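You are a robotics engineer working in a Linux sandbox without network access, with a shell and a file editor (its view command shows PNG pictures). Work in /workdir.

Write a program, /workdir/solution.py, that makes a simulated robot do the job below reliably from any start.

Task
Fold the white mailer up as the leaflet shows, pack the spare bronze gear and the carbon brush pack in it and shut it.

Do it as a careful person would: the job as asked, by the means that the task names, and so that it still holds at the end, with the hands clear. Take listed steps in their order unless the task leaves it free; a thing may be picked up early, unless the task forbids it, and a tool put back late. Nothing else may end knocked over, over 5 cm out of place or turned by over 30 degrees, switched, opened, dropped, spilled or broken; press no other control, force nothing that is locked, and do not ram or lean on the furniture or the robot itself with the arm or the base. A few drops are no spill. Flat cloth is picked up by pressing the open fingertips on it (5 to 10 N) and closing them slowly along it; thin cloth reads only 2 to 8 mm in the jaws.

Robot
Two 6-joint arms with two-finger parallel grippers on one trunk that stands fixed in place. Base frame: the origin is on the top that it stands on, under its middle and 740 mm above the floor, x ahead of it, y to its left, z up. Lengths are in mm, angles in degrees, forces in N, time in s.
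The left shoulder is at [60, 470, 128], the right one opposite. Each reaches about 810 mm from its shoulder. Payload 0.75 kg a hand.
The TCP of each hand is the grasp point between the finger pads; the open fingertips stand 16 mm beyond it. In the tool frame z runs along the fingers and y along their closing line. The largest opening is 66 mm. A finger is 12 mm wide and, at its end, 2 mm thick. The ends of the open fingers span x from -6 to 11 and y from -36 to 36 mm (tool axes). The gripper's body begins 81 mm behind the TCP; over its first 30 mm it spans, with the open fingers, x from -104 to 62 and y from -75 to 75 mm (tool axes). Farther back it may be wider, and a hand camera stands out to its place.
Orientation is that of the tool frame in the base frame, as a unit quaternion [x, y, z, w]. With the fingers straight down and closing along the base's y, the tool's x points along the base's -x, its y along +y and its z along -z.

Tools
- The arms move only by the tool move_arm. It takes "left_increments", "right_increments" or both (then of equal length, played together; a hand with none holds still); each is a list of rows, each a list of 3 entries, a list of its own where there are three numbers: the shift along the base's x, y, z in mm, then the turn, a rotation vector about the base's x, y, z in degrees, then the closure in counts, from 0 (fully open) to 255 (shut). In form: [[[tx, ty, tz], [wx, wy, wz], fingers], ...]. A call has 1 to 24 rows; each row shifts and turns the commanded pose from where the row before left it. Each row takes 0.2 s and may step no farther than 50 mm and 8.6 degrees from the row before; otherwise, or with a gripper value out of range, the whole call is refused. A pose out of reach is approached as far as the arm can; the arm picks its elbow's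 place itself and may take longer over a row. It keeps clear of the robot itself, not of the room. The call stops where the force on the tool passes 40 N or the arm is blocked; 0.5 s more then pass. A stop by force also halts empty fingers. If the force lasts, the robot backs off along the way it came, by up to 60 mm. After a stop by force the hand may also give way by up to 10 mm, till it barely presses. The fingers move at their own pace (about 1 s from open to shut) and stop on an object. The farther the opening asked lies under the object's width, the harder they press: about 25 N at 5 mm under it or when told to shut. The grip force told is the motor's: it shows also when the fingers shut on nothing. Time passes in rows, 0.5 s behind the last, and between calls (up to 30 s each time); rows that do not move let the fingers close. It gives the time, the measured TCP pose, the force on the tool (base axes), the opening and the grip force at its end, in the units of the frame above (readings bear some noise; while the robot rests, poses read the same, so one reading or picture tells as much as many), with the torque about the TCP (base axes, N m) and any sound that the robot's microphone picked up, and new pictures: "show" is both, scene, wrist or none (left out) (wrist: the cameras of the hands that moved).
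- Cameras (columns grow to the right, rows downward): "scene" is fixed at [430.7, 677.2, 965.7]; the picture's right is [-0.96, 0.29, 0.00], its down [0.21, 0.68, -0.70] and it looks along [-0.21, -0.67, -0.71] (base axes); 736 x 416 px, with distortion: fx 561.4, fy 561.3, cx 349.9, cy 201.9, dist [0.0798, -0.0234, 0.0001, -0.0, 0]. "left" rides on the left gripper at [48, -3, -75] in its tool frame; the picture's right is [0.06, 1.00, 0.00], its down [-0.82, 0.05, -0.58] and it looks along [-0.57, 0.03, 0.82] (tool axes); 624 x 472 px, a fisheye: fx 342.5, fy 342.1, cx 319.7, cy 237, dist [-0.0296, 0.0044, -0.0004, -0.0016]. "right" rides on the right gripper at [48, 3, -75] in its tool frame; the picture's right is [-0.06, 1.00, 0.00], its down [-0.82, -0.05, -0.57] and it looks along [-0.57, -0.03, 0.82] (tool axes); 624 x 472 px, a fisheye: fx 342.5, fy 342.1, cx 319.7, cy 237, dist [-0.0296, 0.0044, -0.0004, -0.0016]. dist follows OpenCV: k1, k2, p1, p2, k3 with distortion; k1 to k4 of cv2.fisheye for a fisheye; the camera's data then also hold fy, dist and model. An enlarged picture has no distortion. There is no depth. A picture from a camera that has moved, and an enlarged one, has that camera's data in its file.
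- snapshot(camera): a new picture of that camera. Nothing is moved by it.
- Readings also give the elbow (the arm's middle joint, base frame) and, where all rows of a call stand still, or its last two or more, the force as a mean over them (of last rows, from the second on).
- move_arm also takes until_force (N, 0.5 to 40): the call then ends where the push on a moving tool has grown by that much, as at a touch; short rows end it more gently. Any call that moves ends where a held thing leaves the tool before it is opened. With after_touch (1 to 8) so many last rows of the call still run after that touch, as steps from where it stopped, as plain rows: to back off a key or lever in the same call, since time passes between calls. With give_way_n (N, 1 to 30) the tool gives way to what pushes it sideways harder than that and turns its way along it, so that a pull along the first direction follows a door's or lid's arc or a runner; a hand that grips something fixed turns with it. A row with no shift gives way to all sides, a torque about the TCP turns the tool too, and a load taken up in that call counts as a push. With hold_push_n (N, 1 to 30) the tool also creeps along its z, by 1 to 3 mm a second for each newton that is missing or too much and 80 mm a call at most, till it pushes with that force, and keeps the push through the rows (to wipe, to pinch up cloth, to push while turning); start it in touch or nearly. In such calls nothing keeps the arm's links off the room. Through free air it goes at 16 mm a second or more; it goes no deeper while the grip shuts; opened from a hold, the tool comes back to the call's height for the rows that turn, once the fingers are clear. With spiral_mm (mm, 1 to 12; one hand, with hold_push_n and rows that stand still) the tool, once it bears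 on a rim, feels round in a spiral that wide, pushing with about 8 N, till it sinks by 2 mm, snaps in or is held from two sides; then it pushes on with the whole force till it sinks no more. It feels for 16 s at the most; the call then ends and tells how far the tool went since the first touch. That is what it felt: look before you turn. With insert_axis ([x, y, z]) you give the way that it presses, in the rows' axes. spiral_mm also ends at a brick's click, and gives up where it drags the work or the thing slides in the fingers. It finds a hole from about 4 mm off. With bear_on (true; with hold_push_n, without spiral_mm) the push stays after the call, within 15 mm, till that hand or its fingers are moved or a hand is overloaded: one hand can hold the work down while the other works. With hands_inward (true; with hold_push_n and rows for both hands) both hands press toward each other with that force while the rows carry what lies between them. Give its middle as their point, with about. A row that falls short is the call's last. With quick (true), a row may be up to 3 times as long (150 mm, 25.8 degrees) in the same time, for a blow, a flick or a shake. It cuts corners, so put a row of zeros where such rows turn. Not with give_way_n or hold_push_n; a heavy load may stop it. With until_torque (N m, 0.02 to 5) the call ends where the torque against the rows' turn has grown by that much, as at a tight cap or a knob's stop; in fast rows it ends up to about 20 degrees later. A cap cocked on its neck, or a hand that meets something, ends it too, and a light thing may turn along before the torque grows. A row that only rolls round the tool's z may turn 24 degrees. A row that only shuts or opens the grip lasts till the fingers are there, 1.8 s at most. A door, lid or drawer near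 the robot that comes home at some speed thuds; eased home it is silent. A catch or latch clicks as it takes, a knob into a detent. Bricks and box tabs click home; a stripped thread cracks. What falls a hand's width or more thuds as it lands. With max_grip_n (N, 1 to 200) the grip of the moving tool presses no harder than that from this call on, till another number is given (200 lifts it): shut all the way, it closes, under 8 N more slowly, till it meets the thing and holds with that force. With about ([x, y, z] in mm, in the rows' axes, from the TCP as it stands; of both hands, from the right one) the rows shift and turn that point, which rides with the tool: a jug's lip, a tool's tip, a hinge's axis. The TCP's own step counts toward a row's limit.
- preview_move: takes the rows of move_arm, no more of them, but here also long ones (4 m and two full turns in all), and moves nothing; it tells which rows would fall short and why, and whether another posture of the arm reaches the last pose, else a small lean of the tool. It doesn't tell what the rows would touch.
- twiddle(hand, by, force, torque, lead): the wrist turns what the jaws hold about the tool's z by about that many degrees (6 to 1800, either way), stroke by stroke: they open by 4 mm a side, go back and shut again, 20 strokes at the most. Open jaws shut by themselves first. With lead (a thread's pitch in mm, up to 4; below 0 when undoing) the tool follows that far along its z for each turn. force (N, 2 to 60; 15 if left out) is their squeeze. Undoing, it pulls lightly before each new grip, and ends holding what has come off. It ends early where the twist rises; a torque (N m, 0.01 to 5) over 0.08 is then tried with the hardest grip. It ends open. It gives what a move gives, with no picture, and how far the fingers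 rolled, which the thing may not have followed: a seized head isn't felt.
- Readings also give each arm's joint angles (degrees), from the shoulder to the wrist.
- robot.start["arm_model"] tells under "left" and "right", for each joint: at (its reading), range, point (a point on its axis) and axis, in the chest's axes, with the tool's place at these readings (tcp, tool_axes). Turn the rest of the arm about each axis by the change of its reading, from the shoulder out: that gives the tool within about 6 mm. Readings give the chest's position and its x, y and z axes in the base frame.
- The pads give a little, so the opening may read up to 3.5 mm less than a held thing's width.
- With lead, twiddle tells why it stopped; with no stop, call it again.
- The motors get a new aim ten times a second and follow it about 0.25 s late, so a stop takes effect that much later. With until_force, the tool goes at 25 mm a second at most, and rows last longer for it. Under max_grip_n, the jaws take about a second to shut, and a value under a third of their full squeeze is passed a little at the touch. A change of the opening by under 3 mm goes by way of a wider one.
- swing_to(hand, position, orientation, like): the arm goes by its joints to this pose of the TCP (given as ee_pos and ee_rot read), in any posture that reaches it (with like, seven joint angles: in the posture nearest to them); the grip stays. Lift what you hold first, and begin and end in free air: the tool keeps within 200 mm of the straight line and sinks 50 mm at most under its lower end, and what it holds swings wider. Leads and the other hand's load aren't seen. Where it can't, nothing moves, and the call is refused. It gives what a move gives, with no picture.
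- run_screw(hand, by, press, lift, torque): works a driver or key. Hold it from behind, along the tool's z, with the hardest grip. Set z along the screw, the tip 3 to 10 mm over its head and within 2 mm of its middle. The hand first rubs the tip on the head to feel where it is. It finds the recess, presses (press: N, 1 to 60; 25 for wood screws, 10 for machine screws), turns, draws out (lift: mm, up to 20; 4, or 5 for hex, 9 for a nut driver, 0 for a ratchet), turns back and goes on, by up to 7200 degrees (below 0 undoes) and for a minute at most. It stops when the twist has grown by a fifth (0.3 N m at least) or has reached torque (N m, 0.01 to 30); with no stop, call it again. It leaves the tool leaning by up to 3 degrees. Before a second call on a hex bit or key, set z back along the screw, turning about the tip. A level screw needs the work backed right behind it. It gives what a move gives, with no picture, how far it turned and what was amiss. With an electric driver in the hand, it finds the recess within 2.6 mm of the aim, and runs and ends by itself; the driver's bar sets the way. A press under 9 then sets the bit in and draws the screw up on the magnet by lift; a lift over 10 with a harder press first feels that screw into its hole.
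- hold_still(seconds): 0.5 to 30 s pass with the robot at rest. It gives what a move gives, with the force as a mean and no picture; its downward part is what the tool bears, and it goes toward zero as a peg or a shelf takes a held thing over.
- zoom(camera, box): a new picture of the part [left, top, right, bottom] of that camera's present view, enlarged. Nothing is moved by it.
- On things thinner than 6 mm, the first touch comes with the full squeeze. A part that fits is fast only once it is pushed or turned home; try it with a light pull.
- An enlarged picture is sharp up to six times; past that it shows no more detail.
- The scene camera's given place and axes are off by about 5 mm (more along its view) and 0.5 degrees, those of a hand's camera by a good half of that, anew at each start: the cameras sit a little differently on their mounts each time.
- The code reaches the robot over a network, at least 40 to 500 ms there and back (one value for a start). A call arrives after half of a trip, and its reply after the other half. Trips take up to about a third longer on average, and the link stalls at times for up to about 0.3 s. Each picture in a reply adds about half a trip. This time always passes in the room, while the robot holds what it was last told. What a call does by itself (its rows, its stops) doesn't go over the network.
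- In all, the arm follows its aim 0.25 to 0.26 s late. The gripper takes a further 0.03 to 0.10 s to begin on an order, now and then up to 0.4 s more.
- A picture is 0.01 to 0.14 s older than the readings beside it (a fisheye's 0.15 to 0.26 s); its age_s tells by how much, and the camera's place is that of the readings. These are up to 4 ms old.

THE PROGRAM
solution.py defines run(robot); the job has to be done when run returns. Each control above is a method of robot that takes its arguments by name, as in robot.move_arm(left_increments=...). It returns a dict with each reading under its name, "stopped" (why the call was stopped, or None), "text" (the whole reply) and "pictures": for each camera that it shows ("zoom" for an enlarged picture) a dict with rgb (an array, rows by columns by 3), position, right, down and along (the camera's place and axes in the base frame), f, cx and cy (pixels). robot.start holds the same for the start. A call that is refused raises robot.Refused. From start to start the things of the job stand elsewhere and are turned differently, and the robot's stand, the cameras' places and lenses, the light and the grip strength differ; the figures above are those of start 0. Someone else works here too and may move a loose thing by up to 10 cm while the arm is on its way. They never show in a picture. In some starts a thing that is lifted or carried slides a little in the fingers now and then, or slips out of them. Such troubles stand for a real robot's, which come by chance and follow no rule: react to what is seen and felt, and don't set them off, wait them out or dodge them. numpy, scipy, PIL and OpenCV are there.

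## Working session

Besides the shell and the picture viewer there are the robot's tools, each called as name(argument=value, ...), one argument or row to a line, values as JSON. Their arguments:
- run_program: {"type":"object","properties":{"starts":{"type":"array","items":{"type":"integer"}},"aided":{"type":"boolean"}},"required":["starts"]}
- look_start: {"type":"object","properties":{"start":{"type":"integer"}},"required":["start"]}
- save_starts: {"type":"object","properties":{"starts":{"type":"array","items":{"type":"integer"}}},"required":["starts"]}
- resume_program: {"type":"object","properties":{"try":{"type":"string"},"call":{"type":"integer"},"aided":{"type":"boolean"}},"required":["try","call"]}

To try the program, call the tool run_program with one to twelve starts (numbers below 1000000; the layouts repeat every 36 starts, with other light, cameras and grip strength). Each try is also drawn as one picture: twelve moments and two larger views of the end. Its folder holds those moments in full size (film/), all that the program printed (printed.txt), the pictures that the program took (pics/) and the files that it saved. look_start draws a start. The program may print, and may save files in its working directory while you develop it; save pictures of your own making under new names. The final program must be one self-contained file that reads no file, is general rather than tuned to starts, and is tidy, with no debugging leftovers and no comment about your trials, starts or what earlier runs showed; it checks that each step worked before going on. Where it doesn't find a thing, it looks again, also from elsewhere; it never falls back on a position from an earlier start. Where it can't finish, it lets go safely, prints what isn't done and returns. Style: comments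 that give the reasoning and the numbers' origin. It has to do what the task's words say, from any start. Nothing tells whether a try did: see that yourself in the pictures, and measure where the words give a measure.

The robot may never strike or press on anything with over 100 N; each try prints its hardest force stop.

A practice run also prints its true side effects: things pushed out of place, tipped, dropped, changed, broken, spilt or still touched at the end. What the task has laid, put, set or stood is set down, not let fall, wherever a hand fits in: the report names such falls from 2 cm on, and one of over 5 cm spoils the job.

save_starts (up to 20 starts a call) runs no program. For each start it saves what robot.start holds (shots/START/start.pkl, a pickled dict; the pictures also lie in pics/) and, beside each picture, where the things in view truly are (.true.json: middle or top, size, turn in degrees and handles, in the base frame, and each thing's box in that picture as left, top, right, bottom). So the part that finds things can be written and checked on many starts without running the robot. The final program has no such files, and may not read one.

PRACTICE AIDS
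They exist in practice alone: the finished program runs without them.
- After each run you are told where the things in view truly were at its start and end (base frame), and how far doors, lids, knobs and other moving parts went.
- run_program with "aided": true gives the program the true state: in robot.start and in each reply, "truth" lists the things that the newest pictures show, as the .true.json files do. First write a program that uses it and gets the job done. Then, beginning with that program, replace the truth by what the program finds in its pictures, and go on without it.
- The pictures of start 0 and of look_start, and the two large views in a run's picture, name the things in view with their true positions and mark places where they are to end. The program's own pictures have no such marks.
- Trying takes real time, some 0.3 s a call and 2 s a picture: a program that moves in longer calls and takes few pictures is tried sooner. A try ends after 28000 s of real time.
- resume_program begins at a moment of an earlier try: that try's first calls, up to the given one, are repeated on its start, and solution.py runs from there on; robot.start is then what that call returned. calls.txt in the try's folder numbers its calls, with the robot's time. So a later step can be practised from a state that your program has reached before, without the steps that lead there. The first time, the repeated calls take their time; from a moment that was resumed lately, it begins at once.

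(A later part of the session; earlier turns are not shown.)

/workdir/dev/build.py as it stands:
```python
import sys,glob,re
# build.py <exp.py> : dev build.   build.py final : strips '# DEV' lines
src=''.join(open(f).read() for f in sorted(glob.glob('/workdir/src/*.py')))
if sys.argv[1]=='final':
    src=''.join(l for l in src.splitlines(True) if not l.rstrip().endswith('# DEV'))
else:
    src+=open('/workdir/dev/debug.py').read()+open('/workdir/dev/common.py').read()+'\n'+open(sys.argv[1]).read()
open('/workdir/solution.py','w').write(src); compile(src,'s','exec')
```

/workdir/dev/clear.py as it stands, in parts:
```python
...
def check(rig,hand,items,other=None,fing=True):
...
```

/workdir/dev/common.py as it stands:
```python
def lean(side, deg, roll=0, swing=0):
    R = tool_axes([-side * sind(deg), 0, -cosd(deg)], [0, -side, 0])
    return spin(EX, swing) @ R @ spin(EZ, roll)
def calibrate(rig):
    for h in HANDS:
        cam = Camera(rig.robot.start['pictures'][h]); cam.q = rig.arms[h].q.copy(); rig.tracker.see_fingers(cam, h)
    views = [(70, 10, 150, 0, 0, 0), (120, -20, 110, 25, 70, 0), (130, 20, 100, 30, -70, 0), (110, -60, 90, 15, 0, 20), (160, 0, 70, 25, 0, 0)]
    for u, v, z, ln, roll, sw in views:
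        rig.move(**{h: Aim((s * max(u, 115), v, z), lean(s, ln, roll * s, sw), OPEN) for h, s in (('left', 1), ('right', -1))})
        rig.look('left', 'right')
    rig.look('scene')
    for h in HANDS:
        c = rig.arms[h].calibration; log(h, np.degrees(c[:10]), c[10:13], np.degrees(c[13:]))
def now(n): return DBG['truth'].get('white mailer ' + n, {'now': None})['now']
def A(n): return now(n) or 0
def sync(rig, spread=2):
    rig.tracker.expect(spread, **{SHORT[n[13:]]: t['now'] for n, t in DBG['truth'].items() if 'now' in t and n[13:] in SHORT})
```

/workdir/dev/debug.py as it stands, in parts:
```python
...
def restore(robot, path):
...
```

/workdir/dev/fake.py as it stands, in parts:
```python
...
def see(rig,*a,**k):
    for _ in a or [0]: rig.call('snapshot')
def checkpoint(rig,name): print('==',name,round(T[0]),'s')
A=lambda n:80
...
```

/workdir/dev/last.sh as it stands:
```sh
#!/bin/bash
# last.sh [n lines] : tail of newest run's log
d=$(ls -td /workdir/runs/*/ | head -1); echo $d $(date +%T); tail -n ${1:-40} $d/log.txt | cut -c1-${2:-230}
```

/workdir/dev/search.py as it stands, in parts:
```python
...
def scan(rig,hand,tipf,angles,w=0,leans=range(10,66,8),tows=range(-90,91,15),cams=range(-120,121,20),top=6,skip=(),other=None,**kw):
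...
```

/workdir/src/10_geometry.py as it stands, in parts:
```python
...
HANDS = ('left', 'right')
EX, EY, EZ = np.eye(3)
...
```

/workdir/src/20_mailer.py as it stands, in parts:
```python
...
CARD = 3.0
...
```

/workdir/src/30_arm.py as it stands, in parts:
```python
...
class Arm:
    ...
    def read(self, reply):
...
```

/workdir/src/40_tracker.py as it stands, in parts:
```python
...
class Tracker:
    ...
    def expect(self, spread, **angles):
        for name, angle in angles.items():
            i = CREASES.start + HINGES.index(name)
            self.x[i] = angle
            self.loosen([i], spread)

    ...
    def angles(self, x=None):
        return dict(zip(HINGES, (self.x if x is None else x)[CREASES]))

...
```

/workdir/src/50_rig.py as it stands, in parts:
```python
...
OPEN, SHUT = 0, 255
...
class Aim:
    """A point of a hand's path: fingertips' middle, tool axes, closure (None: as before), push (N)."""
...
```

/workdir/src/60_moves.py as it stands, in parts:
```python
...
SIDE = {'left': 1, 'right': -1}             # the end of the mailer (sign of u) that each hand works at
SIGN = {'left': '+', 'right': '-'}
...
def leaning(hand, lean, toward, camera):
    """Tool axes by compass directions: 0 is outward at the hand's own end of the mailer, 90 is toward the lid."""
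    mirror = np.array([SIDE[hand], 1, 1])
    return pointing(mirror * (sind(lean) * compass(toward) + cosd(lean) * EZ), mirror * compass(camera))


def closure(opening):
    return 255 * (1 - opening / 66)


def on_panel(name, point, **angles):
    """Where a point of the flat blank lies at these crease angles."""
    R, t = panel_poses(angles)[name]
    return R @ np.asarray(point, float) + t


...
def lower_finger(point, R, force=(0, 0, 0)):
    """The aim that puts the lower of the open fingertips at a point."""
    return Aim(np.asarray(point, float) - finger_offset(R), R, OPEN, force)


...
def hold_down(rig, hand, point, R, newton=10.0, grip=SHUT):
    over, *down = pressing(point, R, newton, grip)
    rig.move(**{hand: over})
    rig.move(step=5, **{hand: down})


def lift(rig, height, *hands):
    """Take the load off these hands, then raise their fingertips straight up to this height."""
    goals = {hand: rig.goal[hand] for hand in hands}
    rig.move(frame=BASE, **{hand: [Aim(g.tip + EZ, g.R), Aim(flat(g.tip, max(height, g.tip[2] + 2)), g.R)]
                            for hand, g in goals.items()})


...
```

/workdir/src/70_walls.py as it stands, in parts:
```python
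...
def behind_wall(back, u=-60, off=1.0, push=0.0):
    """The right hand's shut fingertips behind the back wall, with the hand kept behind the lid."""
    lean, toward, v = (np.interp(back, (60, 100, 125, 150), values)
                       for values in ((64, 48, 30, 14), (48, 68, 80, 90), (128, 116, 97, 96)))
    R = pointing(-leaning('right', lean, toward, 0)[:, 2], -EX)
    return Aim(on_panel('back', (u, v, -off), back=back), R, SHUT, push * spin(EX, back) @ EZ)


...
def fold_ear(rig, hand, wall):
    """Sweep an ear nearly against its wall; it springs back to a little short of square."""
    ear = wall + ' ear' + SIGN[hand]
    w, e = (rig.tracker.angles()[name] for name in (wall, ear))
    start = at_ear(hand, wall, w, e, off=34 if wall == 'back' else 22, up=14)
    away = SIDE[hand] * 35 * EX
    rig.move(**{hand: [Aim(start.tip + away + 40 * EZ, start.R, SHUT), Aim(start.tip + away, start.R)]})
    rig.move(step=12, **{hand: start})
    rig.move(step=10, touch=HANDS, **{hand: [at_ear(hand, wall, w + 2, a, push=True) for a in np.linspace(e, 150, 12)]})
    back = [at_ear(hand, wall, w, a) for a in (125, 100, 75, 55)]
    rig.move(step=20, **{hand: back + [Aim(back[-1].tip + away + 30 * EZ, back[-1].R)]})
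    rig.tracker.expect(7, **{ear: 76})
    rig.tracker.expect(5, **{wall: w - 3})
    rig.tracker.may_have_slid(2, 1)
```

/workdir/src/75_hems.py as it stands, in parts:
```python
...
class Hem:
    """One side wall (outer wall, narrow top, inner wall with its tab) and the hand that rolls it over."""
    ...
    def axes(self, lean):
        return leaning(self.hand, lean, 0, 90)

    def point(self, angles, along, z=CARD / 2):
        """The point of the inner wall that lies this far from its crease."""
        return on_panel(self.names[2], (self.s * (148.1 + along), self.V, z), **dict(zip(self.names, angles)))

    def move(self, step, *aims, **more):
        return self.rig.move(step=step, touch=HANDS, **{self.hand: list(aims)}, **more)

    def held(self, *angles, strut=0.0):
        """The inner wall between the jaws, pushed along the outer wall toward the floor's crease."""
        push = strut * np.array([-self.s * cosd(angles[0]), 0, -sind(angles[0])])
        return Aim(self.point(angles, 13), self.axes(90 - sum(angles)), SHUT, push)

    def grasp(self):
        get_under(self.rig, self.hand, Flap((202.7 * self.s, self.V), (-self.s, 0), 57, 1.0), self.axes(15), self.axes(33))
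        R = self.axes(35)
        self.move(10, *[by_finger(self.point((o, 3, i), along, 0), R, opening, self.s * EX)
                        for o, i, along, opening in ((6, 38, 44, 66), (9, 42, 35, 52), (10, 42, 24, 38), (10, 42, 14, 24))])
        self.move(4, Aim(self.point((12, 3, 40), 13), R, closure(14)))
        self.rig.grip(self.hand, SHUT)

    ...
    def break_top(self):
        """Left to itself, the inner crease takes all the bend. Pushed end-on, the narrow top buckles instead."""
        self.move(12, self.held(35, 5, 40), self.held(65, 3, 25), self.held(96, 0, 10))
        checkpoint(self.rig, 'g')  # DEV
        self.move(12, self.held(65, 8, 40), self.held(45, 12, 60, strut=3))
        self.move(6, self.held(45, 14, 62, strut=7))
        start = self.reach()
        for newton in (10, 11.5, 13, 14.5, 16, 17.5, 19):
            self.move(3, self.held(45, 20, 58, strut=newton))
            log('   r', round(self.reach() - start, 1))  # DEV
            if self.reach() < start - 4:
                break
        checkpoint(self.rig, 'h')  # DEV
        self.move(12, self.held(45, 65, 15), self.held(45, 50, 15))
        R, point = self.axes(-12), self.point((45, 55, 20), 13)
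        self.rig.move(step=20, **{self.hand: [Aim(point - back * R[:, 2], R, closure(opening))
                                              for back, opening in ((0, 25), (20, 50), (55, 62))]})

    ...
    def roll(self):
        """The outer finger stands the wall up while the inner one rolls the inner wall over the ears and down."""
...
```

resume_program(
  try="056_start32",
  call=121,
  aided=true,
)

```text
start 32: the program ran to its end; ended at 275 s after 37 calls; force stops 0; side effects: spares box left side is still touched; spares box left inner is still touched; picture: runs/058_start32/film.png
truly, at the start (base frame, mm): white mailer middle [247.0, 25.0, 2.0], turned 93.0 degrees; spare bronze gear middle [277.0, -340.0, 8.0], turned -72.0 degrees; white mailer inside top [243.0, 25.0, 3.0], turned 93.0 degrees; carbon brush pack middle [60.0, -215.0, 9.0], turned 138.0 degrees; white mailer front wall middle [325.0, 29.0, 2.0], turned to 0.0 degrees (shut 90.0, open 0.0); white mailer left front ear middle [329.0, -72.0, 2.0], turned to -0.0 degrees (shut 90.0, open 0.0); white mailer left outer wall middle [253.0, -87.0, 2.0], turned to -0.0 degrees (shut 90.0, open 0.0); white mailer left wall top middle [254.0, -119.0, 2.0], turned to -0.0 degrees (shut 90.0, open 0.0); white mailer back wall middle [169.0, 22.0, 2.0], turned to -0.0 degrees (shut 90.0, open 0.0); white mailer left back ear middle [176.0, -79.0, 2.0], turned to 0.0 degrees (shut 90.0, open 0.0); white mailer left inner wall middle [256.0, -151.0, 2.0], turned to -0.0 degrees (shut 90.0, open 0.0); white mailer right front ear middle [319.0, 130.0, 2.0], turned to -0.0 degrees (shut 90.0, open 0.0); white mailer right outer wall middle [242.0, 138.0, 2.0], turned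 to -0.0 degrees (shut 90.0, open 0.0); white mailer right back ear middle [166.0, 123.0, 2.0], turned to 0.0 degrees (shut 90.0, open 0.0); white mailer right wall top middle [240.0, 170.0, 2.0], turned to -0.0 degrees (shut 90.0, open 0.0); white mailer lid middle [93.0, 18.0, 2.0], turned to -0.0 degrees (shut 90.0, open 0.0)
truly, at the end (base frame, mm): white mailer middle [218.0, 3.0, 2.0], turned 91.0 degrees; spare bronze gear middle [277.0, -340.0, 8.0], turned -72.0 degrees; white mailer inside top [214.0, 3.0, 3.0], turned 91.0 degrees; carbon brush pack middle [60.0, -215.0, 9.0], turned 138.0 degrees; white mailer left front ear middle [259.0, -76.0, 35.0], turned to 89.3 degrees (shut 90.0, open 0.0); white mailer left outer wall middle [220.0, -80.0, 31.0], turned to 89.6 degrees (shut 90.0, open 0.0); white mailer left inner wall middle [219.0, -73.0, 34.0], turned to 109.7 degrees (shut 90.0, open 0.0); white mailer left wall top middle [219.0, -77.0, 61.0], turned to 68.8 degrees (shut 90.0, open 0.0); white mailer right outer wall middle [216.0, 116.0, 2.0], turned to 0.1 degrees (shut 90.0, open 0.0); white mailer right front ear middle [281.0, 105.0, 25.0], turned to -14.9 degrees (shut 90.0, open 0.0); white mailer left back ear middle [180.0, -78.0, 35.0], turned to 89.3 degrees (shut 90.0, open 0.0); white mailer right wall top middle [216.0, 148.0, 2.0], turned to 0.8 degrees (shut 90.0, open 0.0); white mailer right back ear middle [155.0, 103.0, 26.0], turned to -8.0 degrees (shut 90.0, open 0.0); white mailer front wall middle [278.0, 4.0, 28.0], turned to 68.3 degrees (shut 90.0, open 0.0); white mailer right inner wall middle [215.0, 179.0, 2.0], turned to 0.1 degrees (shut 90.0, open 0.0); white mailer back wall middle [159.0, 2.0, 29.0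], turned to 68.5 degrees (shut 90.0, open 0.0)
truly, parts that move: white mailer front wall turns from 90 (shut) to 0 (open) degrees: 0 at the start, 0 to 68.8 on the way, 68.3 at the end; white mailer left front ear turns from 90 (shut) to 0 (open) degrees: -0 at the start, -0 to 96.2 on the way, 89.3 at the end; white mailer left outer wall turns from 90 (shut) to 0 (open) degrees: -0 at the start, -0.2 to 92.5 on the way, 89.6 at the end; white mailer left wall top turns from 90 (shut) to 0 (open) degrees: -0 at the start, -0.5 to 102 on the way, 68.8 at the end; white mailer back wall turns from 90 (shut) to 0 (open) degrees: -0 at the start, -0 to 69 on the way, 68.5 at the end; white mailer left back ear turns from 90 (shut) to 0 (open) degrees: 0 at the start, 0 to 96.3 on the way, 89.3 at the end; white mailer left inner wall turns from 90 (shut) to 0 (open) degrees: -0 at the start, -11.8 to 109.7 on the way, 109.7 at the end; white mailer right front ear turns from 90 (shut) to 0 (open) degrees: -0 at the start, -15 to -0 on the way, -14.9 at the end
```

```bash
cd /workdir && dev/last.sh 42 170; ls runs/058_start32/pics | tail -3
```

```text
/workdir/runs/058_start32/ 15:27:06
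#128 match right 57/79 ok (220.1,5.9) y90.8 sd[1.3 1.1] front=69~1 back=70~1 fe+=-15~2 be+=-8~2 fe-=80~1 be-=87~2 w-=9~2 | 
   strain 4.614978738518999
#129 233s/21 R[-173.7  -20.     8.7] e[0.1 0.  1.6] F[-3  1 16] | 
#130 234s/24 R[-173.3  -20.7    8.2] e[-6.4 -0.7  0.5] F[-18  10  13] | 
#131 236s/29 R[-170.7  -21.6   13. ] e[-4.5 -1.6 -2.7] F[-5 -1 -9] | o-=2
#132 239s/33 R[-141.4  -21.4   58.6] e[ 0.1 -1.4  0.1] F[-15   3   9] | o-=-0 t-=4 i-=58
#133 241s/37 R[-183.1  -18.9   23.7] e[ 0.6  1.1 -0.1] F[ 0 -2  5] | t-=0 i-=26
#134 244s/41 R[-159.4  -21.1   44.4] e[ 0.2 -1.1  0.3] F[ 1 -1 -9] | M(218,6,2) y91 t0 o-=4 t-=2 i-=29
#135 246s/45 R[-148.2  -22.1   29.8] e[-1.7 -2.1 -0.8] F[-2 -1  5] w24.6 | o-=6 t-=7 i-=43
#136 247s/48 R[-153.7  -22.3   25.9] e[ 0.4 -2.3 -0.1] F[ 2 -2  1] w13.8 | o-=10 t-=5 i-=34
#137 248s/50 R[-155.3  -22.9   25.1] e[-1.2 -2.9 -0.9] F[ 1 -1  0] w1.9 | t-=6 i-=39
#138 250s/57 R[-73.1 -22.1  80.7] e[-0.1 -2.1  2.3] F[-14   5   4] w1.9 | fe-=96 o-=92 t-=-0 be-=96 i-=15
== checkpoint g call 138
#139 252s/61 R[-120.6  -22.5   59.2] e[ 1.5 -2.5 -0.6] F[-2 -2 10] w1.9 | fe-=79 o-=42 t-=12 be-=86 i-=62
#140 253s/62 R[-119.6  -22.6   57.5] e[ 1.6 -2.6 -2. ] F[-19   4   9] w1.9 | o-=41 t-=14 i-=66
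#141 254s/64 R[-117.5  -22.5   58.2] e[ 2.7 -2.5 -1.3] F[-25   3  12] w2.2 | o-=42 t-=17
   r -0.5
#142 254s/66 R[-117.   -22.6   58. ] e[ 3.1 -2.6 -1.5] F[-25   4  15] w2.2 | t-=18
   r -0.9
#143 255s/68 R[-115.1  -22.4   55.7] e[ 5.  -2.4 -3.8] F[-23   2  13] w2.6 | o-=39 t-=56 i-=33
   r -3.8
#144 256s/69 R[-112.   -22.5   52.3] e[ 8.1 -2.5 -7.3] F[-17  -1  11] w2.6 | o-=37 t-=102 i-=-12
   r -8.4
== checkpoint h call 144
#145 258s/74 R[-117.7  -22.4   60.8] e[ 1.6 -2.4 -0.7] F[16 -7 -3] w1.9 | o-=42 t-=54 i-=14
#146 261s/79 R[-104.3  -22.2  115.6] e[ 0.9 -2.2  1.3] F[ 1 -1 -6] w61.8 | t-=52 i-=7
#147 see zoom | 
== checkpoint a call 147
#148 263s/85 R[-159.6  -20.8   62. ] e[-0.6 -0.8  0.1] F[0 0 4] w61.8 | 
#149 265s/89 R[-97.9 -20.3  57. ] e[-0.4 -0.3 -0.4] F[-8  4  2] w48.6 | o-=65 t-=77 i-=15
#150 267s/92 R[-66.4 -20.6  55.2] e[-1.3 -0.6 -0.9] F[-10   5   1] w47.4 | fe-=87 o-=85 t-=73 be-=87
#151 268s/96 R[-63.9 -20.8  45.4] e[ 0.5 -0.8  1.2] F[-10   4   2] w42.2 | fe-=89 o-=88 t-=77 be-=89 i-=37
#152 269s/98 R[-64.5 -20.5  32.8] e[ 1.8 -0.5  1.1] F[-9  5  2] w38.7 | t-=79 i-=55
== checkpoint o call 152
   ! stopped in row 3 (right hand): the held thing left the tool; the commanded pose is now the measured one
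#154 272s/104 R[-69.6 -19.7  18.8] e[1.5 0.3 1.8] F[-9  5 -1] w28.2 | t-=75 i-=83
== checkpoint p call 154
#155 273s/106 R[-76.1 -20.9  17.4] e[ 1.4 -0.9  4.4] F[14 -6  0] w17.3 | M(218,4,2) y91 t0 o-=89 t-=74 i-=96
   ! stopped in row 1 (right hand): the held thing left the tool; the commanded pose is now the measured one
#157 275s/111 R[-80.  -20.4  11.9] e[-0.  -0.4 -0.1] F[-10   5   3] w10.6 | M(218,3,2) y91 t0 t-=69 i-=110
#158 see zoom | 
== checkpoint b call 158
188_zoom.png
200_zoom.json
200_zoom.png
```

```bash
cd /workdir
cat > /tmp/t.py <<'E'
for f in ('off','clear','search'): exec(open(f'/workdir/dev/{f}.py').read())
rig=restore(FR(32),'/workdir/runs/058_start32/ck_b.pkl'); tr=rig.tracker
ang={'outer-':90,'top-':70,'inner-':110,'front ear-':90,'back ear-':90}
other=Aim((-80,-20,12),leaning('right',0,0,90),closure(10))
for name,w,u in (('front',69,-45),('front',90,-45),('back',69,-45),('back',90,-45)):
    sg=1 if name=='back' else -1
    p=on_panel(name,(u,sg*(49+42),-4),**{name:w}); print(name,w,p)
    scan(rig,'left',p,dict(ang,**{name:w}),top=4,leans=range(20,66,7),tows=range(-90,91,15),cams=range(-120,121,30),other=other)
E
time python3 /tmp/t.py
```

```text
front 69 [-45.  -69.2  38.7]
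  17 d405-HAND lean 62 toward -60 cam -60 [  46   57   51   59   93 -114]
  12 rail-table lean 62 toward -60 cam 30 [ 46  58  50  59  93 -24]
  12 d405-HAND lean 62 toward -45 cam -30 [ 45  46  72  65  76 -88]
  11 rail-table lean 62 toward -60 cam 0 [ 46  58  50  59  93 -39]
front 90 [-45.  -54.5  43.5]
  16 d405-HAND lean 55 toward -45 cam 30 [ 48  42  75  59  72 -32]
  16 rail-table lean 62 toward -45 cam -120 [ 46  43  77  67  74 157]
  16 rail-table lean 62 toward -45 cam 30 [ 46  44  75  66  75 -35]
  15 rail-table lean 62 toward -45 cam 60 [ 46  44  75  66  75 -21]
back 69 [-45.   69.2  38.7]
  1 d405-HAND lean 27 toward -90 cam 90 [69 44 59 25 87 64]
  0 cam-HAND lean 27 toward -90 cam -90 [  69   43   60   25   87 -115]
  0 rail-HAND lean 41 toward -45 cam 0 [ 64  29  92  50  54 -47]
  0 rail-HAND lean 48 toward -45 cam -60 [  62   29   95   60   55 -132]
back 90 [-45.   54.5  43.5]
  0 d405-flap lean 27 toward -90 cam -90 [  68   44   57   25   89 -115]
  0 rail-HAND lean 48 toward -60 cam 60 [60 37 80 52 72 -2]
  0 rail-lid lean 27 toward 60 cam 0 [ 87  28  87 -28  54   8]
  0 rail-lid lean 27 toward -15 cam 90 [71 23 95 22 40 55]
real	0m8.225s
user	0m8.203s
sys	0m0.096s
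```

```bash
cd /workdir && cat >> src/70_walls.py <<'E'


def before_wall(hand, front, u, off=4.0):
    """Shut fingertips on the outside of the front wall."""
    return Aim(on_panel('front', (u * SIDE[hand], -94, -off), front=front), leaning(hand, 38, -55, 90), SHUT)


def stand_walls(rig):
    """Folding the ears has tipped the walls outward; pushed upright, they spring back to where they were."""
    rig.move(right=[before_wall('right', 60, 150, 12), before_wall('right', 60, 55, 12)])
    rig.move(step=8, touch=HANDS, right=[before_wall('right', a, 55) for a in (65, 80, 98)])
    rig.move(step=15, right=[before_wall('right', 65, 55), before_wall('right', 60, 160, 12)])
    rig.move(right=[Aim((-190, 0, 70), leaning('right', 15, 0, 30)), behind_wall(100, -190, 50), behind_wall(75, -180, 30),
                    behind_wall(60, -160, 10), behind_wall(60, -60, 10)])
    rig.move(step=8, touch=HANDS, right=[behind_wall(a) for a in (65, 80, 98)])
    rig.move(step=15, right=[behind_wall(a) for a in (85, 70)] + [behind_wall(70, -170, 15)])
    rig.move(right=[behind_wall(110, -190, 50), Aim((-190, 60, 110), leaning('right', 15, 90, 10)), Aim((-190, 0, 90), leaning('right', 15, 0, 90))])
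    rig.tracker.expect(3, front=76, back=77)
E
cat > dev/e24.py <<'E'
@guarded
def run(robot):
    rig = restore(robot, '/workdir/runs/056_start32/ck_b.pkl'); tr = rig.tracker
    tr.expect(2, **{'back': 69, 'front': 69, 'back ear-': 86, 'front ear-': 79})
    lift(rig, 30, 'left')
    L = leaning('left', 33, 0, 90)
    rig.move(left=[Aim((150, -5, 50), leaning('left', 33, 0, 45), SHUT), Aim((120, -15, 40), L), Aim((62, -15, 30), L)])
    hold_down(rig, 'left', (62, -15), L, 15)
    stand_walls(rig); see(rig, 'zoom', w=110); checkpoint(rig, 's')
    rig.move(right=lower_finger((-207, -20, 50), leaning('right', 15, 0, 90)))
    hem = Hem(rig, 'right'); hem.grasp(); hem.break_top(); checkpoint(rig, 'a')
    if A('left wall top') < 35: return
    hem.roll(); see(rig, 'zoom', w=110); checkpoint(rig, 'b')
E
python3 dev/build.py dev/e24.py && python3 dev/fake.py
```

```text
#130  r d405-mast 4
#131  r d405-mast -8, r rail-lid 0, r rail-flap 0, r rail-w- 1, r cam-w- -0, r wrist-flap -0, r d405-flap -1
#132  r rail-lid 1, r rail-flap 2, r cam-w- 5, r d405-mast -8, r wrist-flap 1
== s 37 s
#142  r jointstep -19
#147  r jointstep -22
== g 62 s
== h 73 s
== a 77 s
== o 87 s
== p 89 s
== b 92 s
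time 92
```

```bash
cd /workdir && grep -E "^#(84|90|91|92) " runs/054_start32/log.txt | cut -c1-200; grep -E "front=1[0-9][0-9]" runs/053_start32/log.txt runs/045_start32/log.txt runs/026_start32/log.txt | cut -c6-220; grep -E "back=1[0-9][0-9]" runs/022_start32/log.txt | cut -c1-200
```

```text
#84 143s/202 R[-99.8 -34.1  75.6] e[5.7 6.3 4.8] F[-4 10  4] w1.9 | M(290,13,4) y94 t1 fe-=-15 o-=1 be-=-3 fe+=-15 o+=-5 be+=-2 t+=1 i+=2 w+=-1 w-=-10
#90 162s/243 R[-61.7  12.4  39.9] e[-1.7 -4.7  3. ] F[-9  5  4] | M(290,13,2) y94 t0 fe-=-15 back=137 be-=-2 fe+=-15 be+=-2 lid=1 w-=9
#91 164s/247 R[-60.7   1.7  32.4] e[-0.7 -6.5  7.4] F[-10  17  28] | M(293,14,2) y95 t0 front=75 fe-=-15 back=146 be-=-18 be+=-18 lid=1 w-=9
#92 170s/258 R[-170.    89.8   68.3] e[0.  1.8 0.2] F[ 9 -1 -6] | M(293,14,2) y95 t0 be-=-8 fe+=-15 be+=-8 w+=-1 w-=9
053_start32/log.txt:#43 66s/67 R[-34.   14.3  56. ] e[2.6 7.2 1.8] F[ 13 -12  -2] | M(209,4,2) y89 t0 front=134
053_start32/log.txt:#44 67s/71 R[-33.1  20.4  46.5] e[ 3.5 -2.2 19. ] F[ 0 -5 30] w63.4 | M(209,4,2) y89 t0 front=148 fe-=-27 fe+=-27
026_start32/log.txt:#30 44s/35 R[-36.    9.7  56.1] e[0.7 2.6 2.5] F[ 16 -14  -2] | M(244,24,2) y91 t0 front=131
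026_start32/log.txt:#31 45s/38 R[-35.8  15.1  49.3] e[ 0.8 -5.4 14.9] F[ 1 -6 22] w64.3 | M(244,24,2) y91 t0 front=142 fe-=-12 fe+=-12
026_start32/log.txt:#32 46s/39 R[-35.3  17.7  43.8] e[ 1.3 -5.2 18.6] F[-1 -3 30] w63.4 | M(244,24,2) y91 t0 front=150 fe-=-35 fe+=-35
026_start32/log.txt:#34 see zoom | M(244,24,2) y91 t0 front=152 fe-=-42 fe+=-42
```

```bash
cd /workdir && python3 - <<'E'
p='/workdir/src/70_walls.py'; s=open(p).read()
s=s[:s.index("def before_wall")]
s+='''def on_ear(hand, wall, wall_angle, angle, above=0.0, push=0.0):
    """A shut, slanting finger laid across the top edge of a folded ear."""
    ear, back = wall + ' ear' + SIGN[hand], 1 if wall == 'back' else -1
    edge = on_panel(ear, (110 * SIDE[hand], 96.5 * back, CARD / 2), **{wall: wall_angle, ear: angle})
    R = leaning(hand, 48, -20, -13)
    return Aim(edge + 18 * R[:, 2] - 11.5 * R[:, 0] + above * EZ, R, SHUT, -push * EZ)


def stand_wall(rig, hand, wall):
    """Folding an ear tips its wall outward; pressed down, the ear draws the wall up again."""
    w, e = (rig.tracker.angles()[name] for name in (wall, wall + ' ear' + SIGN[hand]))
    over = on_ear(hand, wall, w, e, 15)
    rig.move(**{hand: [Aim(over.tip - 45 * over.R[:, 2] - 15 * EZ, over.R, SHUT), over]})
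    rig.move(step=5, touch=HANDS, **{hand: [on_ear(hand, wall, w, e, 0, 2), on_ear(hand, wall, 82, e, 0, 3), on_ear(hand, wall, 94, e, 0, 3)]})
    rig.move(step=12, **{hand: [on_ear(hand, wall, 90, e, 8), on_ear(hand, wall, 85, e, 20)]})
    rig.tracker.expect(4, **{wall: 78})
'''
open(p,'w').write(s)
E
cat > /tmp/t.py <<'E'
for f in ('off','clear','search'): exec(open(f'/workdir/dev/{f}.py').read())
rig=restore(FR(32),'/workdir/runs/056_start32/ck_b.pkl'); tr=rig.tracker
tr.expect(2, **{'back': 69, 'front': 69, 'back ear-': 86, 'front ear-': 79})
R=leaning('right',48,-20,-13); print(R)
for hand in HANDS:
  for wall in ('back','front'):
    check(rig,hand,[(on_ear(hand,wall,w,82,ab),{wall:w,wall+' ear'+SIGN[hand]:82}) for w,ab in ((69,15),(69,0),(92,0))])
E
python3 /tmp/t.py
```

```text
[[-0.7 -0.2  0.7]
 [-0.1  1.   0.3]
 [-0.7  0.1 -0.7]]
{'back': 69, 'be+': 82} [64 44 68] [  56    4  128   74   39 -102] 
{'back': 69, 'be+': 82} [64 44 53] [  56    7  129   78   38 -107] fp-be+ -0, fm-be+ -1
{'back': 92, 'be+': 82} [64 23 44] [  53   10  127   77   40 -109] rail-w+ 1, fp-be+ 0, fm-be+ -1
{'front': 69, 'fe+': 82} [ 64 -33  68] [  45   12  118   66   47 -102] fp-fe+ 11
{'front': 69, 'fe+': 82} [ 64 -33  53] [  45   14  119   69   46 -105] fp-fe+ -1, fm-fe+ 0
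{'front': 92, 'fe+': 82} [ 64 -12  44] [  48   13  122   72   43 -108] fp-fe+ -1, fm-fe+ 1
{'back': 69, 'be-': 82} [-64  44  68] [  57    7  125   70   40 -100] 
{'back': 69, 'be-': 82} [-64  44  53] [  57    9  126   74   39 -104] rail-w- 11, fp-be- -1, fm-be- -0
{'back': 92, 'be-': 82} [-64  23  44] [  54   12  124   73   41 -106] rail-w- 2, fp-be- -1, fm-be- 0
{'front': 69, 'fe-': 82} [-64 -33  68] [ 47  14 114  63  48 -99] fm-fe- 11
{'front': 69, 'fe-': 82} [-64 -33  53] [  47   16  115   65   47 -102] fp-fe- 0, fm-fe- -1
{'front': 92, 'fe-': 82} [-64 -12  44] [  49   15  119   69   45 -105] fp-fe- 1, fm-fe- -1
```

```bash
cd /workdir && sed -i 's/R = leaning(hand, 48, -20, -13)/R = leaning(hand, 52, -20, -13)/' src/70_walls.py && sed -i "s/    stand_walls(rig); see/    stand_wall(rig, 'right', 'back'); stand_wall(rig, 'right', 'front'); see/; s/    rig.move(right=lower_finger((-207, -20, 50)/    rig.move(right=Aim((-140, -20, 85), leaning('right', 35, -20, 20))); rig.move(right=lower_finger((-207, -20, 50)/" dev/e24.py && python3 dev/build.py dev/e24.py && python3 dev/fake.py
```

```text
== s 25 s
#141  r jointstep -19
#146  r jointstep -22
== g 54 s
== h 65 s
== a 69 s
== o 79 s
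== p 80 s
== b 83 s
time 83
```

resume_program(
  try="056_start32",
  call=121,
  aided=true,
)

```text
start 32: the program ran to its end; ended at 293 s after 45 calls; force stops 0; side effects: spares box is still touched; spares box left side is still touched; spares box left inner is still touched; picture: runs/059_start32/film.png
truly, at the start (base frame, mm): white mailer middle [247.0, 25.0, 2.0], turned 93.0 degrees; spare bronze gear middle [277.0, -340.0, 8.0], turned -72.0 degrees; white mailer inside top [243.0, 25.0, 3.0], turned 93.0 degrees; carbon brush pack middle [60.0, -215.0, 9.0], turned 138.0 degrees; white mailer front wall middle [325.0, 29.0, 2.0], turned to 0.0 degrees (shut 90.0, open 0.0); white mailer left front ear middle [329.0, -72.0, 2.0], turned to -0.0 degrees (shut 90.0, open 0.0); white mailer left outer wall middle [253.0, -87.0, 2.0], turned to -0.0 degrees (shut 90.0, open 0.0); white mailer left wall top middle [254.0, -119.0, 2.0], turned to -0.0 degrees (shut 90.0, open 0.0); white mailer back wall middle [169.0, 22.0, 2.0], turned to -0.0 degrees (shut 90.0, open 0.0); white mailer left back ear middle [176.0, -79.0, 2.0], turned to 0.0 degrees (shut 90.0, open 0.0); white mailer left inner wall middle [256.0, -151.0, 2.0], turned to -0.0 degrees (shut 90.0, open 0.0); white mailer right front ear middle [319.0, 130.0, 2.0], turned to -0.0 degrees (shut 90.0, open 0.0); white mailer right outer wall middle [242.0, 138.0, 2.0], turned to -0.0 degrees (shut 90.0, open 0.0); white mailer right back ear middle [166.0, 123.0, 2.0], turned to 0.0 degrees (shut 90.0, open 0.0); white mailer right wall top middle [240.0, 170.0, 2.0], turned to -0.0 degrees (shut 90.0, open 0.0); white mailer lid middle [93.0, 18.0, 2.0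], turned to -0.0 degrees (shut 90.0, open 0.0)
truly, at the end (base frame, mm): white mailer middle [218.0, 3.0, 2.0], turned 91.0 degrees; spare bronze gear middle [277.0, -340.0, 8.0], turned -72.0 degrees; white mailer inside top [214.0, 3.0, 3.0], turned 91.0 degrees; carbon brush pack middle [60.0, -215.0, 9.0], turned 138.0 degrees; white mailer left front ear middle [258.0, -76.0, 34.0], turned to 89.8 degrees (shut 90.0, open 0.0); white mailer left outer wall middle [220.0, -80.0, 31.0], turned to 90.2 degrees (shut 90.0, open 0.0); white mailer left inner wall middle [220.0, -73.0, 35.0], turned to 117.8 degrees (shut 90.0, open 0.0); white mailer left wall top middle [220.0, -77.0, 61.0], turned to 60.1 degrees (shut 90.0, open 0.0); white mailer right outer wall middle [216.0, 115.0, 2.0], turned to 0.2 degrees (shut 90.0, open 0.0); white mailer left back ear middle [187.0, -78.0, 32.0], turned to 89.7 degrees (shut 90.0, open 0.0); white mailer right front ear middle [280.0, 104.0, 26.0], turned to -14.9 degrees (shut 90.0, open 0.0); white mailer right wall top middle [216.0, 148.0, 2.0], turned to 0.8 degrees (shut 90.0, open 0.0); white mailer right back ear middle [160.0, 103.0, 28.0], turned to -8.0 degrees (shut 90.0, open 0.0); white mailer front wall middle [277.0, 4.0, 29.0], turned to 70.9 degrees (shut 90.0, open 0.0); white mailer back wall middle [164.0, 2.0, 30.0], turned to 79.7 degrees (shut 90.0, open 0.0); white mailer right inner wall middle [215.0, 179.0, 2.0], turned to 0.1 degrees (shut 90.0, open 0.0)
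truly, parts that move: white mailer front wall turns from 90 (shut) to 0 (open) degrees: 0 at the start, 0 to 92.9 on the way, 70.9 at the end; white mailer left front ear turns from 90 (shut) to 0 (open) degrees: -0 at the start, -0 to 90.1 on the way, 89.8 at the end; white mailer left outer wall turns from 90 (shut) to 0 (open) degrees: -0 at the start, -0.2 to 90.4 on the way, 90.2 at the end; white mailer left wall top turns from 90 (shut) to 0 (open) degrees: -0 at the start, -0.4 to 85.5 on the way, 60.1 at the end; white mailer back wall turns from 90 (shut) to 0 (open) degrees: -0 at the start, -0 to 92.9 on the way, 79.7 at the end; white mailer left back ear turns from 90 (shut) to 0 (open) degrees: 0 at the start, 0 to 90.1 on the way, 89.7 at the end; white mailer left inner wall turns from 90 (shut) to 0 (open) degrees: -0 at the start, -0 to 117.8 on the way, 117.8 at the end; white mailer right front ear turns from 90 (shut) to 0 (open) degrees: -0 at the start, -15 to -0 on the way, -14.9 at the end
```

```bash
cd /workdir && dev/last.sh 62 150 | grep -v "| $" ; ls runs/059_start32/pics | tail -3
```

```text
/workdir/runs/059_start32/ 15:35:15
#122 221s/4 L[115.6  -1.6  30.6] e[0.6 1.4 0.6] F[-1  0 -7] w54.1 | M(218,5,2) y91 t0 fe-=79 be-=86 fe+=-15 be+=-8 w+=-1 w-=9
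#123 226s/8 L[ 62.9 -15.6  30.6] e[ 0.9 -0.6  0.6] F[8 4 2] | front=69 back=69
#127 235s/23 R[-60.2  19.2  48.2] e[ 1.2 -1.8  3.6] F[-5  5 10] | back=93 be-=87
#128 236s/25 R[-59.4  26.8  73.2] e[ 2.1 -1.7  3.9] F[ 6 -4 -6] | back=80 be-=86
#130 240s/33 R[-65.2  -9.3  46.9] e[-0.1  1.9  2.3] F[ 6 -5  0] | front=93 fe-=83
#131 241s/35 R[-65.  -18.6  70.2] e[0.1 0.1 1. ] F[ 2  0 -8] | front=76 fe-=79
== checkpoint s call 132
   strain 4.632576121983019
#140 254s/61 R[-170.9  -21.2   12.7] e[-4.7 -1.2 -2.9] F[-4 -1 -9] | o-=2
#141 257s/68 R[-141.6  -21.1   58.5] e[-0.2 -1.1  0.1] F[-16   4  12] | o-=-0 t-=1 i-=61
#142 259s/72 R[-181.8  -18.6   23.1] e[ 2.   1.4 -0.7] F[ 0 -1  5] | i-=27
#143 261s/76 R[-159.8  -21.3   45.4] e[-0.3 -1.3  1.4] F[ 1 -1 -8] | o-=4 i-=30
#144 263s/81 R[-148.9  -21.1   29.4] e[-2.5 -1.1 -1.2] F[-2 -1  4] w24.0 | o-=6 t-=6 i-=45
#145 265s/84 R[-155.   -22.4   26. ] e[-1.  -2.4  0.1] F[ 3 -3  1] w14.1 | o-=9 t-=4 i-=35
#146 266s/86 R[-156.2  -22.4   25.1] e[-2.1 -2.4 -0.9] F[ 5 -4  0] w1.9 | t-=6 i-=40
#147 268s/92 R[-75.3 -21.9  81.8] e[-2.3 -1.9  3.3] F[-13   6   5] w1.9 | front=74 fe-=90 o-=90 t-=-0 be-=90 i-=17
== checkpoint g call 147
#148 270s/96 R[-121.5  -22.    58.8] e[ 0.6 -2.  -1. ] F[ 0 -2  8] w1.9 | fe-=79 o-=41 t-=12 be-=86 i-=64
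#149 271s/98 R[-121.   -22.1   57.1] e[ 0.1 -2.1 -2.4] F[-20   3   8] w1.9 | o-=40 t-=14 i-=68
#150 272s/99 R[-119.4  -22.1   56.7] e[ 0.7 -2.1 -2.9] F[-24   3  12] w2.2 | t-=16 i-=69
   r -1.3
#151 272s/101 R[-118.3  -22.    57. ] e[ 1.8 -2.  -2.6] F[-26   4  14] w2.2 | t-=17
   r -1.6
#152 273s/103 R[-116.   -21.9   55.6] e[ 4.1 -1.9 -4. ] F[-17   0  14] w2.6 | o-=38 t-=53 i-=37
   r -4.0
#153 274s/105 R[-114.1  -22.    52.8] e[ 6.  -2.  -6.8] F[-23   1  11] w2.6 | o-=35 t-=86 i-=7
   r -7.4
== checkpoint h call 153
#154 276s/109 R[-119.3  -22.    61.5] e[-0.1 -2.  -0. ] F[15 -7 -4] w1.9 | o-=41 t-=42 i-=26
#155 279s/114 R[-105.7  -20.8  115.3] e[-0.5 -0.8  1. ] F[ 3 -2 -6] w61.8 | i-=24
== checkpoint a call 155
#157 283s/122 R[-97.7 -19.8  57.1] e[-0.3  0.2 -0.3] F[-7  5  2] w48.6 | o-=62 t-=64 i-=33
#158 284s/125 R[-66.3 -20.8  56.1] e[-1.1 -0.8 -0. ] F[-10   5   1] w47.4 | front=73 fe-=88 o-=86 t-=57 be-=88 i-=32
#159 286s/128 R[-64.8 -21.1  44.5] e[-0.5 -1.1  0.3] F[-10   5   1] w42.2 | o-=87 t-=73 i-=44
#160 287s/130 R[-64.8 -19.6  33.8] e[1.6 0.4 2. ] F[-9  5  2] w38.4 | i-=62
== checkpoint o call 160
   ! stopped in row 3 (right hand): the held thing left the tool; the commanded pose is now the measured one
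#162 289s/134 R[-70.3 -20.3  20.7] e[ 0.8 -0.3  3.6] F[-10   3   2] w25.9 | fe-=89 o-=89 t-=67 i-=92
== checkpoint p call 162
#163 290s/136 R[-74.3 -20.7  19.6] e[ 3.2 -0.7  6.6] F[14 -6  0] w17.6 | front=72 t-=65 i-=103
   ! stopped in row 1 (right hand): the held thing left the tool; the commanded pose is now the measured one
#165 292s/142 R[-79.5 -20.7  12.4] e[ 0.5 -0.7  0.4] F[-10   4   4] w10.6 | M(218,3,2) y91 t0 o-=90 t-=60 be-=90 i-=118
== checkpoint b call 166
177_right.png
209_zoom.json
209_zoom.png
```

```bash
cd /workdir
python3 - <<'E'
p='/workdir/src/70_walls.py'; s=open(p).read()
s=s.replace("np.linspace(e, 150, 12)","np.linspace(e, 150 if wall == 'back' else 164, 12)").replace("**{ear: 76}","**{ear: 85}").replace("{wall: w - 3}","{wall: w - 7}")
open(p,'w').write(s)
p='/workdir/src/75_hems.py'; s=open(p).read()
s=s.replace("(10, 11.5, 13, 14.5, 16, 17.5, 19)","(11, 13, 15, 16.5, 18, 19.5, 21)").replace("start - 4:","start - 10.5:")
s=s.replace("self.held(45, 65, 15), self.held(45, 50, 15)","self.held(45, 85, -5), self.held(45, 65, 0)").replace("self.point((45, 55, 20), 13)","self.point((45, 65, 0), 13)").replace("R, point = self.axes(-12)","R, point = self.axes(-18)")
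open(p,'w').write(s)
E
cat > dev/e24.py <<'E'
@guarded
def run(robot):
    rig = restore(robot, '/workdir/runs/056_start32/ck_a.pkl'); tr = rig.tracker
    tr.expect(2, **{'back': 69, 'front': 75, 'back ear-': 86, 'front ear-': -15})
    fold_ear(rig, 'right', 'front')
    stand_wall(rig, 'right', 'back'); stand_wall(rig, 'right', 'front')
    lift(rig, 30, 'left')
    L = leaning('left', 33, 0, 90)
    rig.move(left=[Aim((150, -5, 50), leaning('left', 33, 0, 45), SHUT), Aim((120, -15, 40), L), Aim((62, -15, 30), L)],
             right=[Aim((-140, -20, 85), leaning('right', 35, -20, 20)), lower_finger((-207, -20, 50), leaning('right', 15, 0, 90))])
    hold_down(rig, 'left', (62, -15), L, 15); checkpoint(rig, 's')
    hem = Hem(rig, 'right'); hem.grasp(); hem.break_top(); checkpoint(rig, 'a')
    if A('left wall top') < 35: return
    hem.roll(); see(rig, 'zoom', w=110); checkpoint(rig, 'b')
E
python3 dev/build.py dev/e24.py && python3 dev/fake.py
```

```text
== s 38 s
#137  r jointstep -19
#142  r jointstep -22
== g 62 s
== h 73 s
== a 77 s
== o 87 s
== p 89 s
== b 92 s
time 92
```

resume_program(
  try="056_start32",
  call=116,
  aided=true,
)

```text
start 32: the program ran to its end; ended at 293 s after 52 calls; force stops 0; side effects: spares box is still touched; spares box left inner is still touched; picture: runs/060_start32/film.png
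truly, at the start (base frame, mm): white mailer middle [247.0, 25.0, 2.0], turned 93.0 degrees; spare bronze gear middle [277.0, -340.0, 8.0], turned -72.0 degrees; white mailer inside top [243.0, 25.0, 3.0], turned 93.0 degrees; carbon brush pack middle [60.0, -215.0, 9.0], turned 138.0 degrees; white mailer front wall middle [325.0, 29.0, 2.0], turned to 0.0 degrees (shut 90.0, open 0.0); white mailer left front ear middle [329.0, -72.0, 2.0], turned to -0.0 degrees (shut 90.0, open 0.0); white mailer left outer wall middle [253.0, -87.0, 2.0], turned to -0.0 degrees (shut 90.0, open 0.0); white mailer left wall top middle [254.0, -119.0, 2.0], turned to -0.0 degrees (shut 90.0, open 0.0); white mailer back wall middle [169.0, 22.0, 2.0], turned to -0.0 degrees (shut 90.0, open 0.0); white mailer left back ear middle [176.0, -79.0, 2.0], turned to 0.0 degrees (shut 90.0, open 0.0); white mailer left inner wall middle [256.0, -151.0, 2.0], turned to -0.0 degrees (shut 90.0, open 0.0); white mailer right front ear middle [319.0, 130.0, 2.0], turned to -0.0 degrees (shut 90.0, open 0.0); white mailer right outer wall middle [242.0, 138.0, 2.0], turned to -0.0 degrees (shut 90.0, open 0.0); white mailer right back ear middle [166.0, 123.0, 2.0], turned to 0.0 degrees (shut 90.0, open 0.0); white mailer right wall top middle [240.0, 170.0, 2.0], turned to -0.0 degrees (shut 90.0, open 0.0); white mailer lid middle [93.0, 18.0, 2.0], turned to -0.0 degrees (shut 90.0, open 0.0)
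truly, at the end (base frame, mm): white mailer middle [217.0, 5.0, 2.0], turned 91.0 degrees; spare bronze gear middle [277.0, -340.0, 8.0], turned -72.0 degrees; white mailer inside top [213.0, 5.0, 3.0], turned 91.0 degrees; carbon brush pack middle [60.0, -215.0, 9.0], turned 138.0 degrees; white mailer left inner wall middle [220.0, -170.0, 12.0], turned to 8.4 degrees (shut 90.0, open 0.0); white mailer left wall top middle [220.0, -140.0, 3.0], turned to 8.2 degrees (shut 90.0, open 0.0); white mailer right outer wall middle [216.0, 118.0, 2.0], turned to 0.1 degrees (shut 90.0, open 0.0); white mailer right front ear middle [277.0, 107.0, 27.0], turned to -14.8 degrees (shut 90.0, open 0.0); white mailer left outer wall middle [219.0, -107.0, 2.0], turned to 0.9 degrees (shut 90.0, open 0.0); white mailer right wall top middle [215.0, 150.0, 2.0], turned to 0.8 degrees (shut 90.0, open 0.0); white mailer right back ear middle [159.0, 105.0, 28.0], turned to -8.0 degrees (shut 90.0, open 0.0); white mailer front wall middle [273.0, 6.0, 29.0], turned to 76.3 degrees (shut 90.0, open 0.0); white mailer left front ear middle [254.0, -75.0, 33.0], turned to 87.5 degrees (shut 90.0, open 0.0); white mailer back wall middle [163.0, 4.0, 30.0], turned to 80.0 degrees (shut 90.0, open 0.0); white mailer left back ear middle [186.0, -79.0, 32.0], turned to 80.3 degrees (shut 90.0, open 0.0); white mailer right inner wall middle [214.0, 181.0, 2.0], turned to 0.1 degrees (shut 90.0, open 0.0)
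truly, parts that move: white mailer front wall turns from 90 (shut) to 0 (open) degrees: 0 at the start, 0 to 93 on the way, 76.3 at the end; white mailer left front ear turns from 90 (shut) to 0 (open) degrees: -0 at the start, -15 to 172 on the way, 87.5 at the end; white mailer left outer wall turns from 90 (shut) to 0 (open) degrees: -0 at the start, -0 to 8.7 on the way, 0.9 at the end; white mailer left wall top turns from 90 (shut) to 0 (open) degrees: -0 at the start, -0.1 to 24 on the way, 8.2 at the end; white mailer back wall turns from 90 (shut) to 0 (open) degrees: -0 at the start, -0 to 92.9 on the way, 80 at the end; white mailer left back ear turns from 90 (shut) to 0 (open) degrees: 0 at the start, -19.9 to 168.8 on the way, 80.3 at the end; white mailer left inner wall turns from 90 (shut) to 0 (open) degrees: -0 at the start, -0 to 23.5 on the way, 8.4 at the end; white mailer right front ear turns from 90 (shut) to 0 (open) degrees: -0 at the start, -15 to -0 on the way, -14.8 at the end
EXC
```

```bash
cd /workdir && dev/last.sh 72 150 | grep -v "| $" ; ls runs/060_start32/pics | tail -3
```

```text
/workdir/runs/060_start32/ 15:39:49
#117 213s/37 R[-143.7  -85.9    5.7] e[-1.  -2.6 -1.1] F[ 1 -1  4] | M(218,5,2) y91 t0 front=75 fe-=-15 back=69 fe+=-15 be+=-8 w+=-1
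#118 214s/40 R[-106.5  -81.8    6.3] e[ 1.2  1.5 -0.5] F[-6  7  3] | be-=86
#119 220s/50 R[-50.3 -44.9  14.5] e[-2.4 -8.5  0.9] F[-9  7  3] | front=66 fe-=172
#120 222s/54 R[-139.1  -26.3   47.5] e[0.4 0.4 0.7] F[ 8 -7 -5] | fe-=88 w-=9
#122 228s/65 R[-61.2  19.4  47.6] e[ 0.3 -1.5  3. ] F[-6  5  9] | back=93 be-=82
#123 230s/67 R[-60.3  27.3  72.6] e[ 1.2 -1.2  3.4] F[ 4 -3 -7] | back=80 be-=80
#125 234s/74 R[-62.2  -8.1  46.4] e[-0.2  2.7  1.8] F[ 5 -6  0] | M(218,5,1) y91 t0 front=93 fe-=89
#126 235s/76 R[-62.9 -18.   69.3] e[-0.9  0.3  0.1] F[ 2  0 -8] | M(218,5,2) y91 t0 front=76 fe-=88
== checkpoint s call 130
   strain 4.632078343228052
#136 252s/100 R[-170.8  -22.1   13.5] e[-4.6 -2.1 -2.2] F[ 0 -3 -5] | o-=3
#137 255s/104 R[-140.3  -17.5   54.6] e[ 1.2  2.5 -4.1] F[-10   4   0] | M(217,5,2) y91 t0 o-=9 t-=24 i-=24
#138 256s/108 R[-180.9  -19.9   33.3] e[-0.4  0.1  0.3] F[1 0 4] | o-=0 t-=6 i-=7
   strain 4.648120528394408
#144 264s/121 R[-164.8  -22.7   17. ] e[ 1.3 -2.7  1.1] F[ 1 -2 -8] | o-=1 t-=8 i-=8
   strain 4.716951384153804
   strain 4.641829595140632
   strain 4.678101409373189
   strain 4.6555921036792824
Traceback (most recent call last):
  File "solution.py", line 1177, in run
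    try: f(robot)
         ~^^^^^^^
  File "solution.py", line 1209, in run
    hem = Hem(rig, 'right'); hem.grasp(); hem.break_top(); checkpoint(rig, 'a')
                             ~~~~~~~~~^^
  File "solution.py", line 1050, in grasp
    get_under(self.rig, self.hand, Flap((202.7 * self.s, self.V), (-self.s, 0), 57, 1.0), self.axes(15), self.axes(33))
    ~~~~~~~~~^^^^^^^^^^^^^^^^^^^^^^^^^^^^^^^^^^^^^^^^^^^^^^^^^^^^^^^^^^^^^^^^^^^^^^^^^^^^^^^^^^^^^^^^^^^^^^^^^^^^^^^^^^
  File "solution.py", line 849, in get_under
    raise Trouble('a flap could not be lifted off the table')
<run_path>.Trouble: a flap could not be lifted off the table

200_right.png
207_right.json
207_right.png
```

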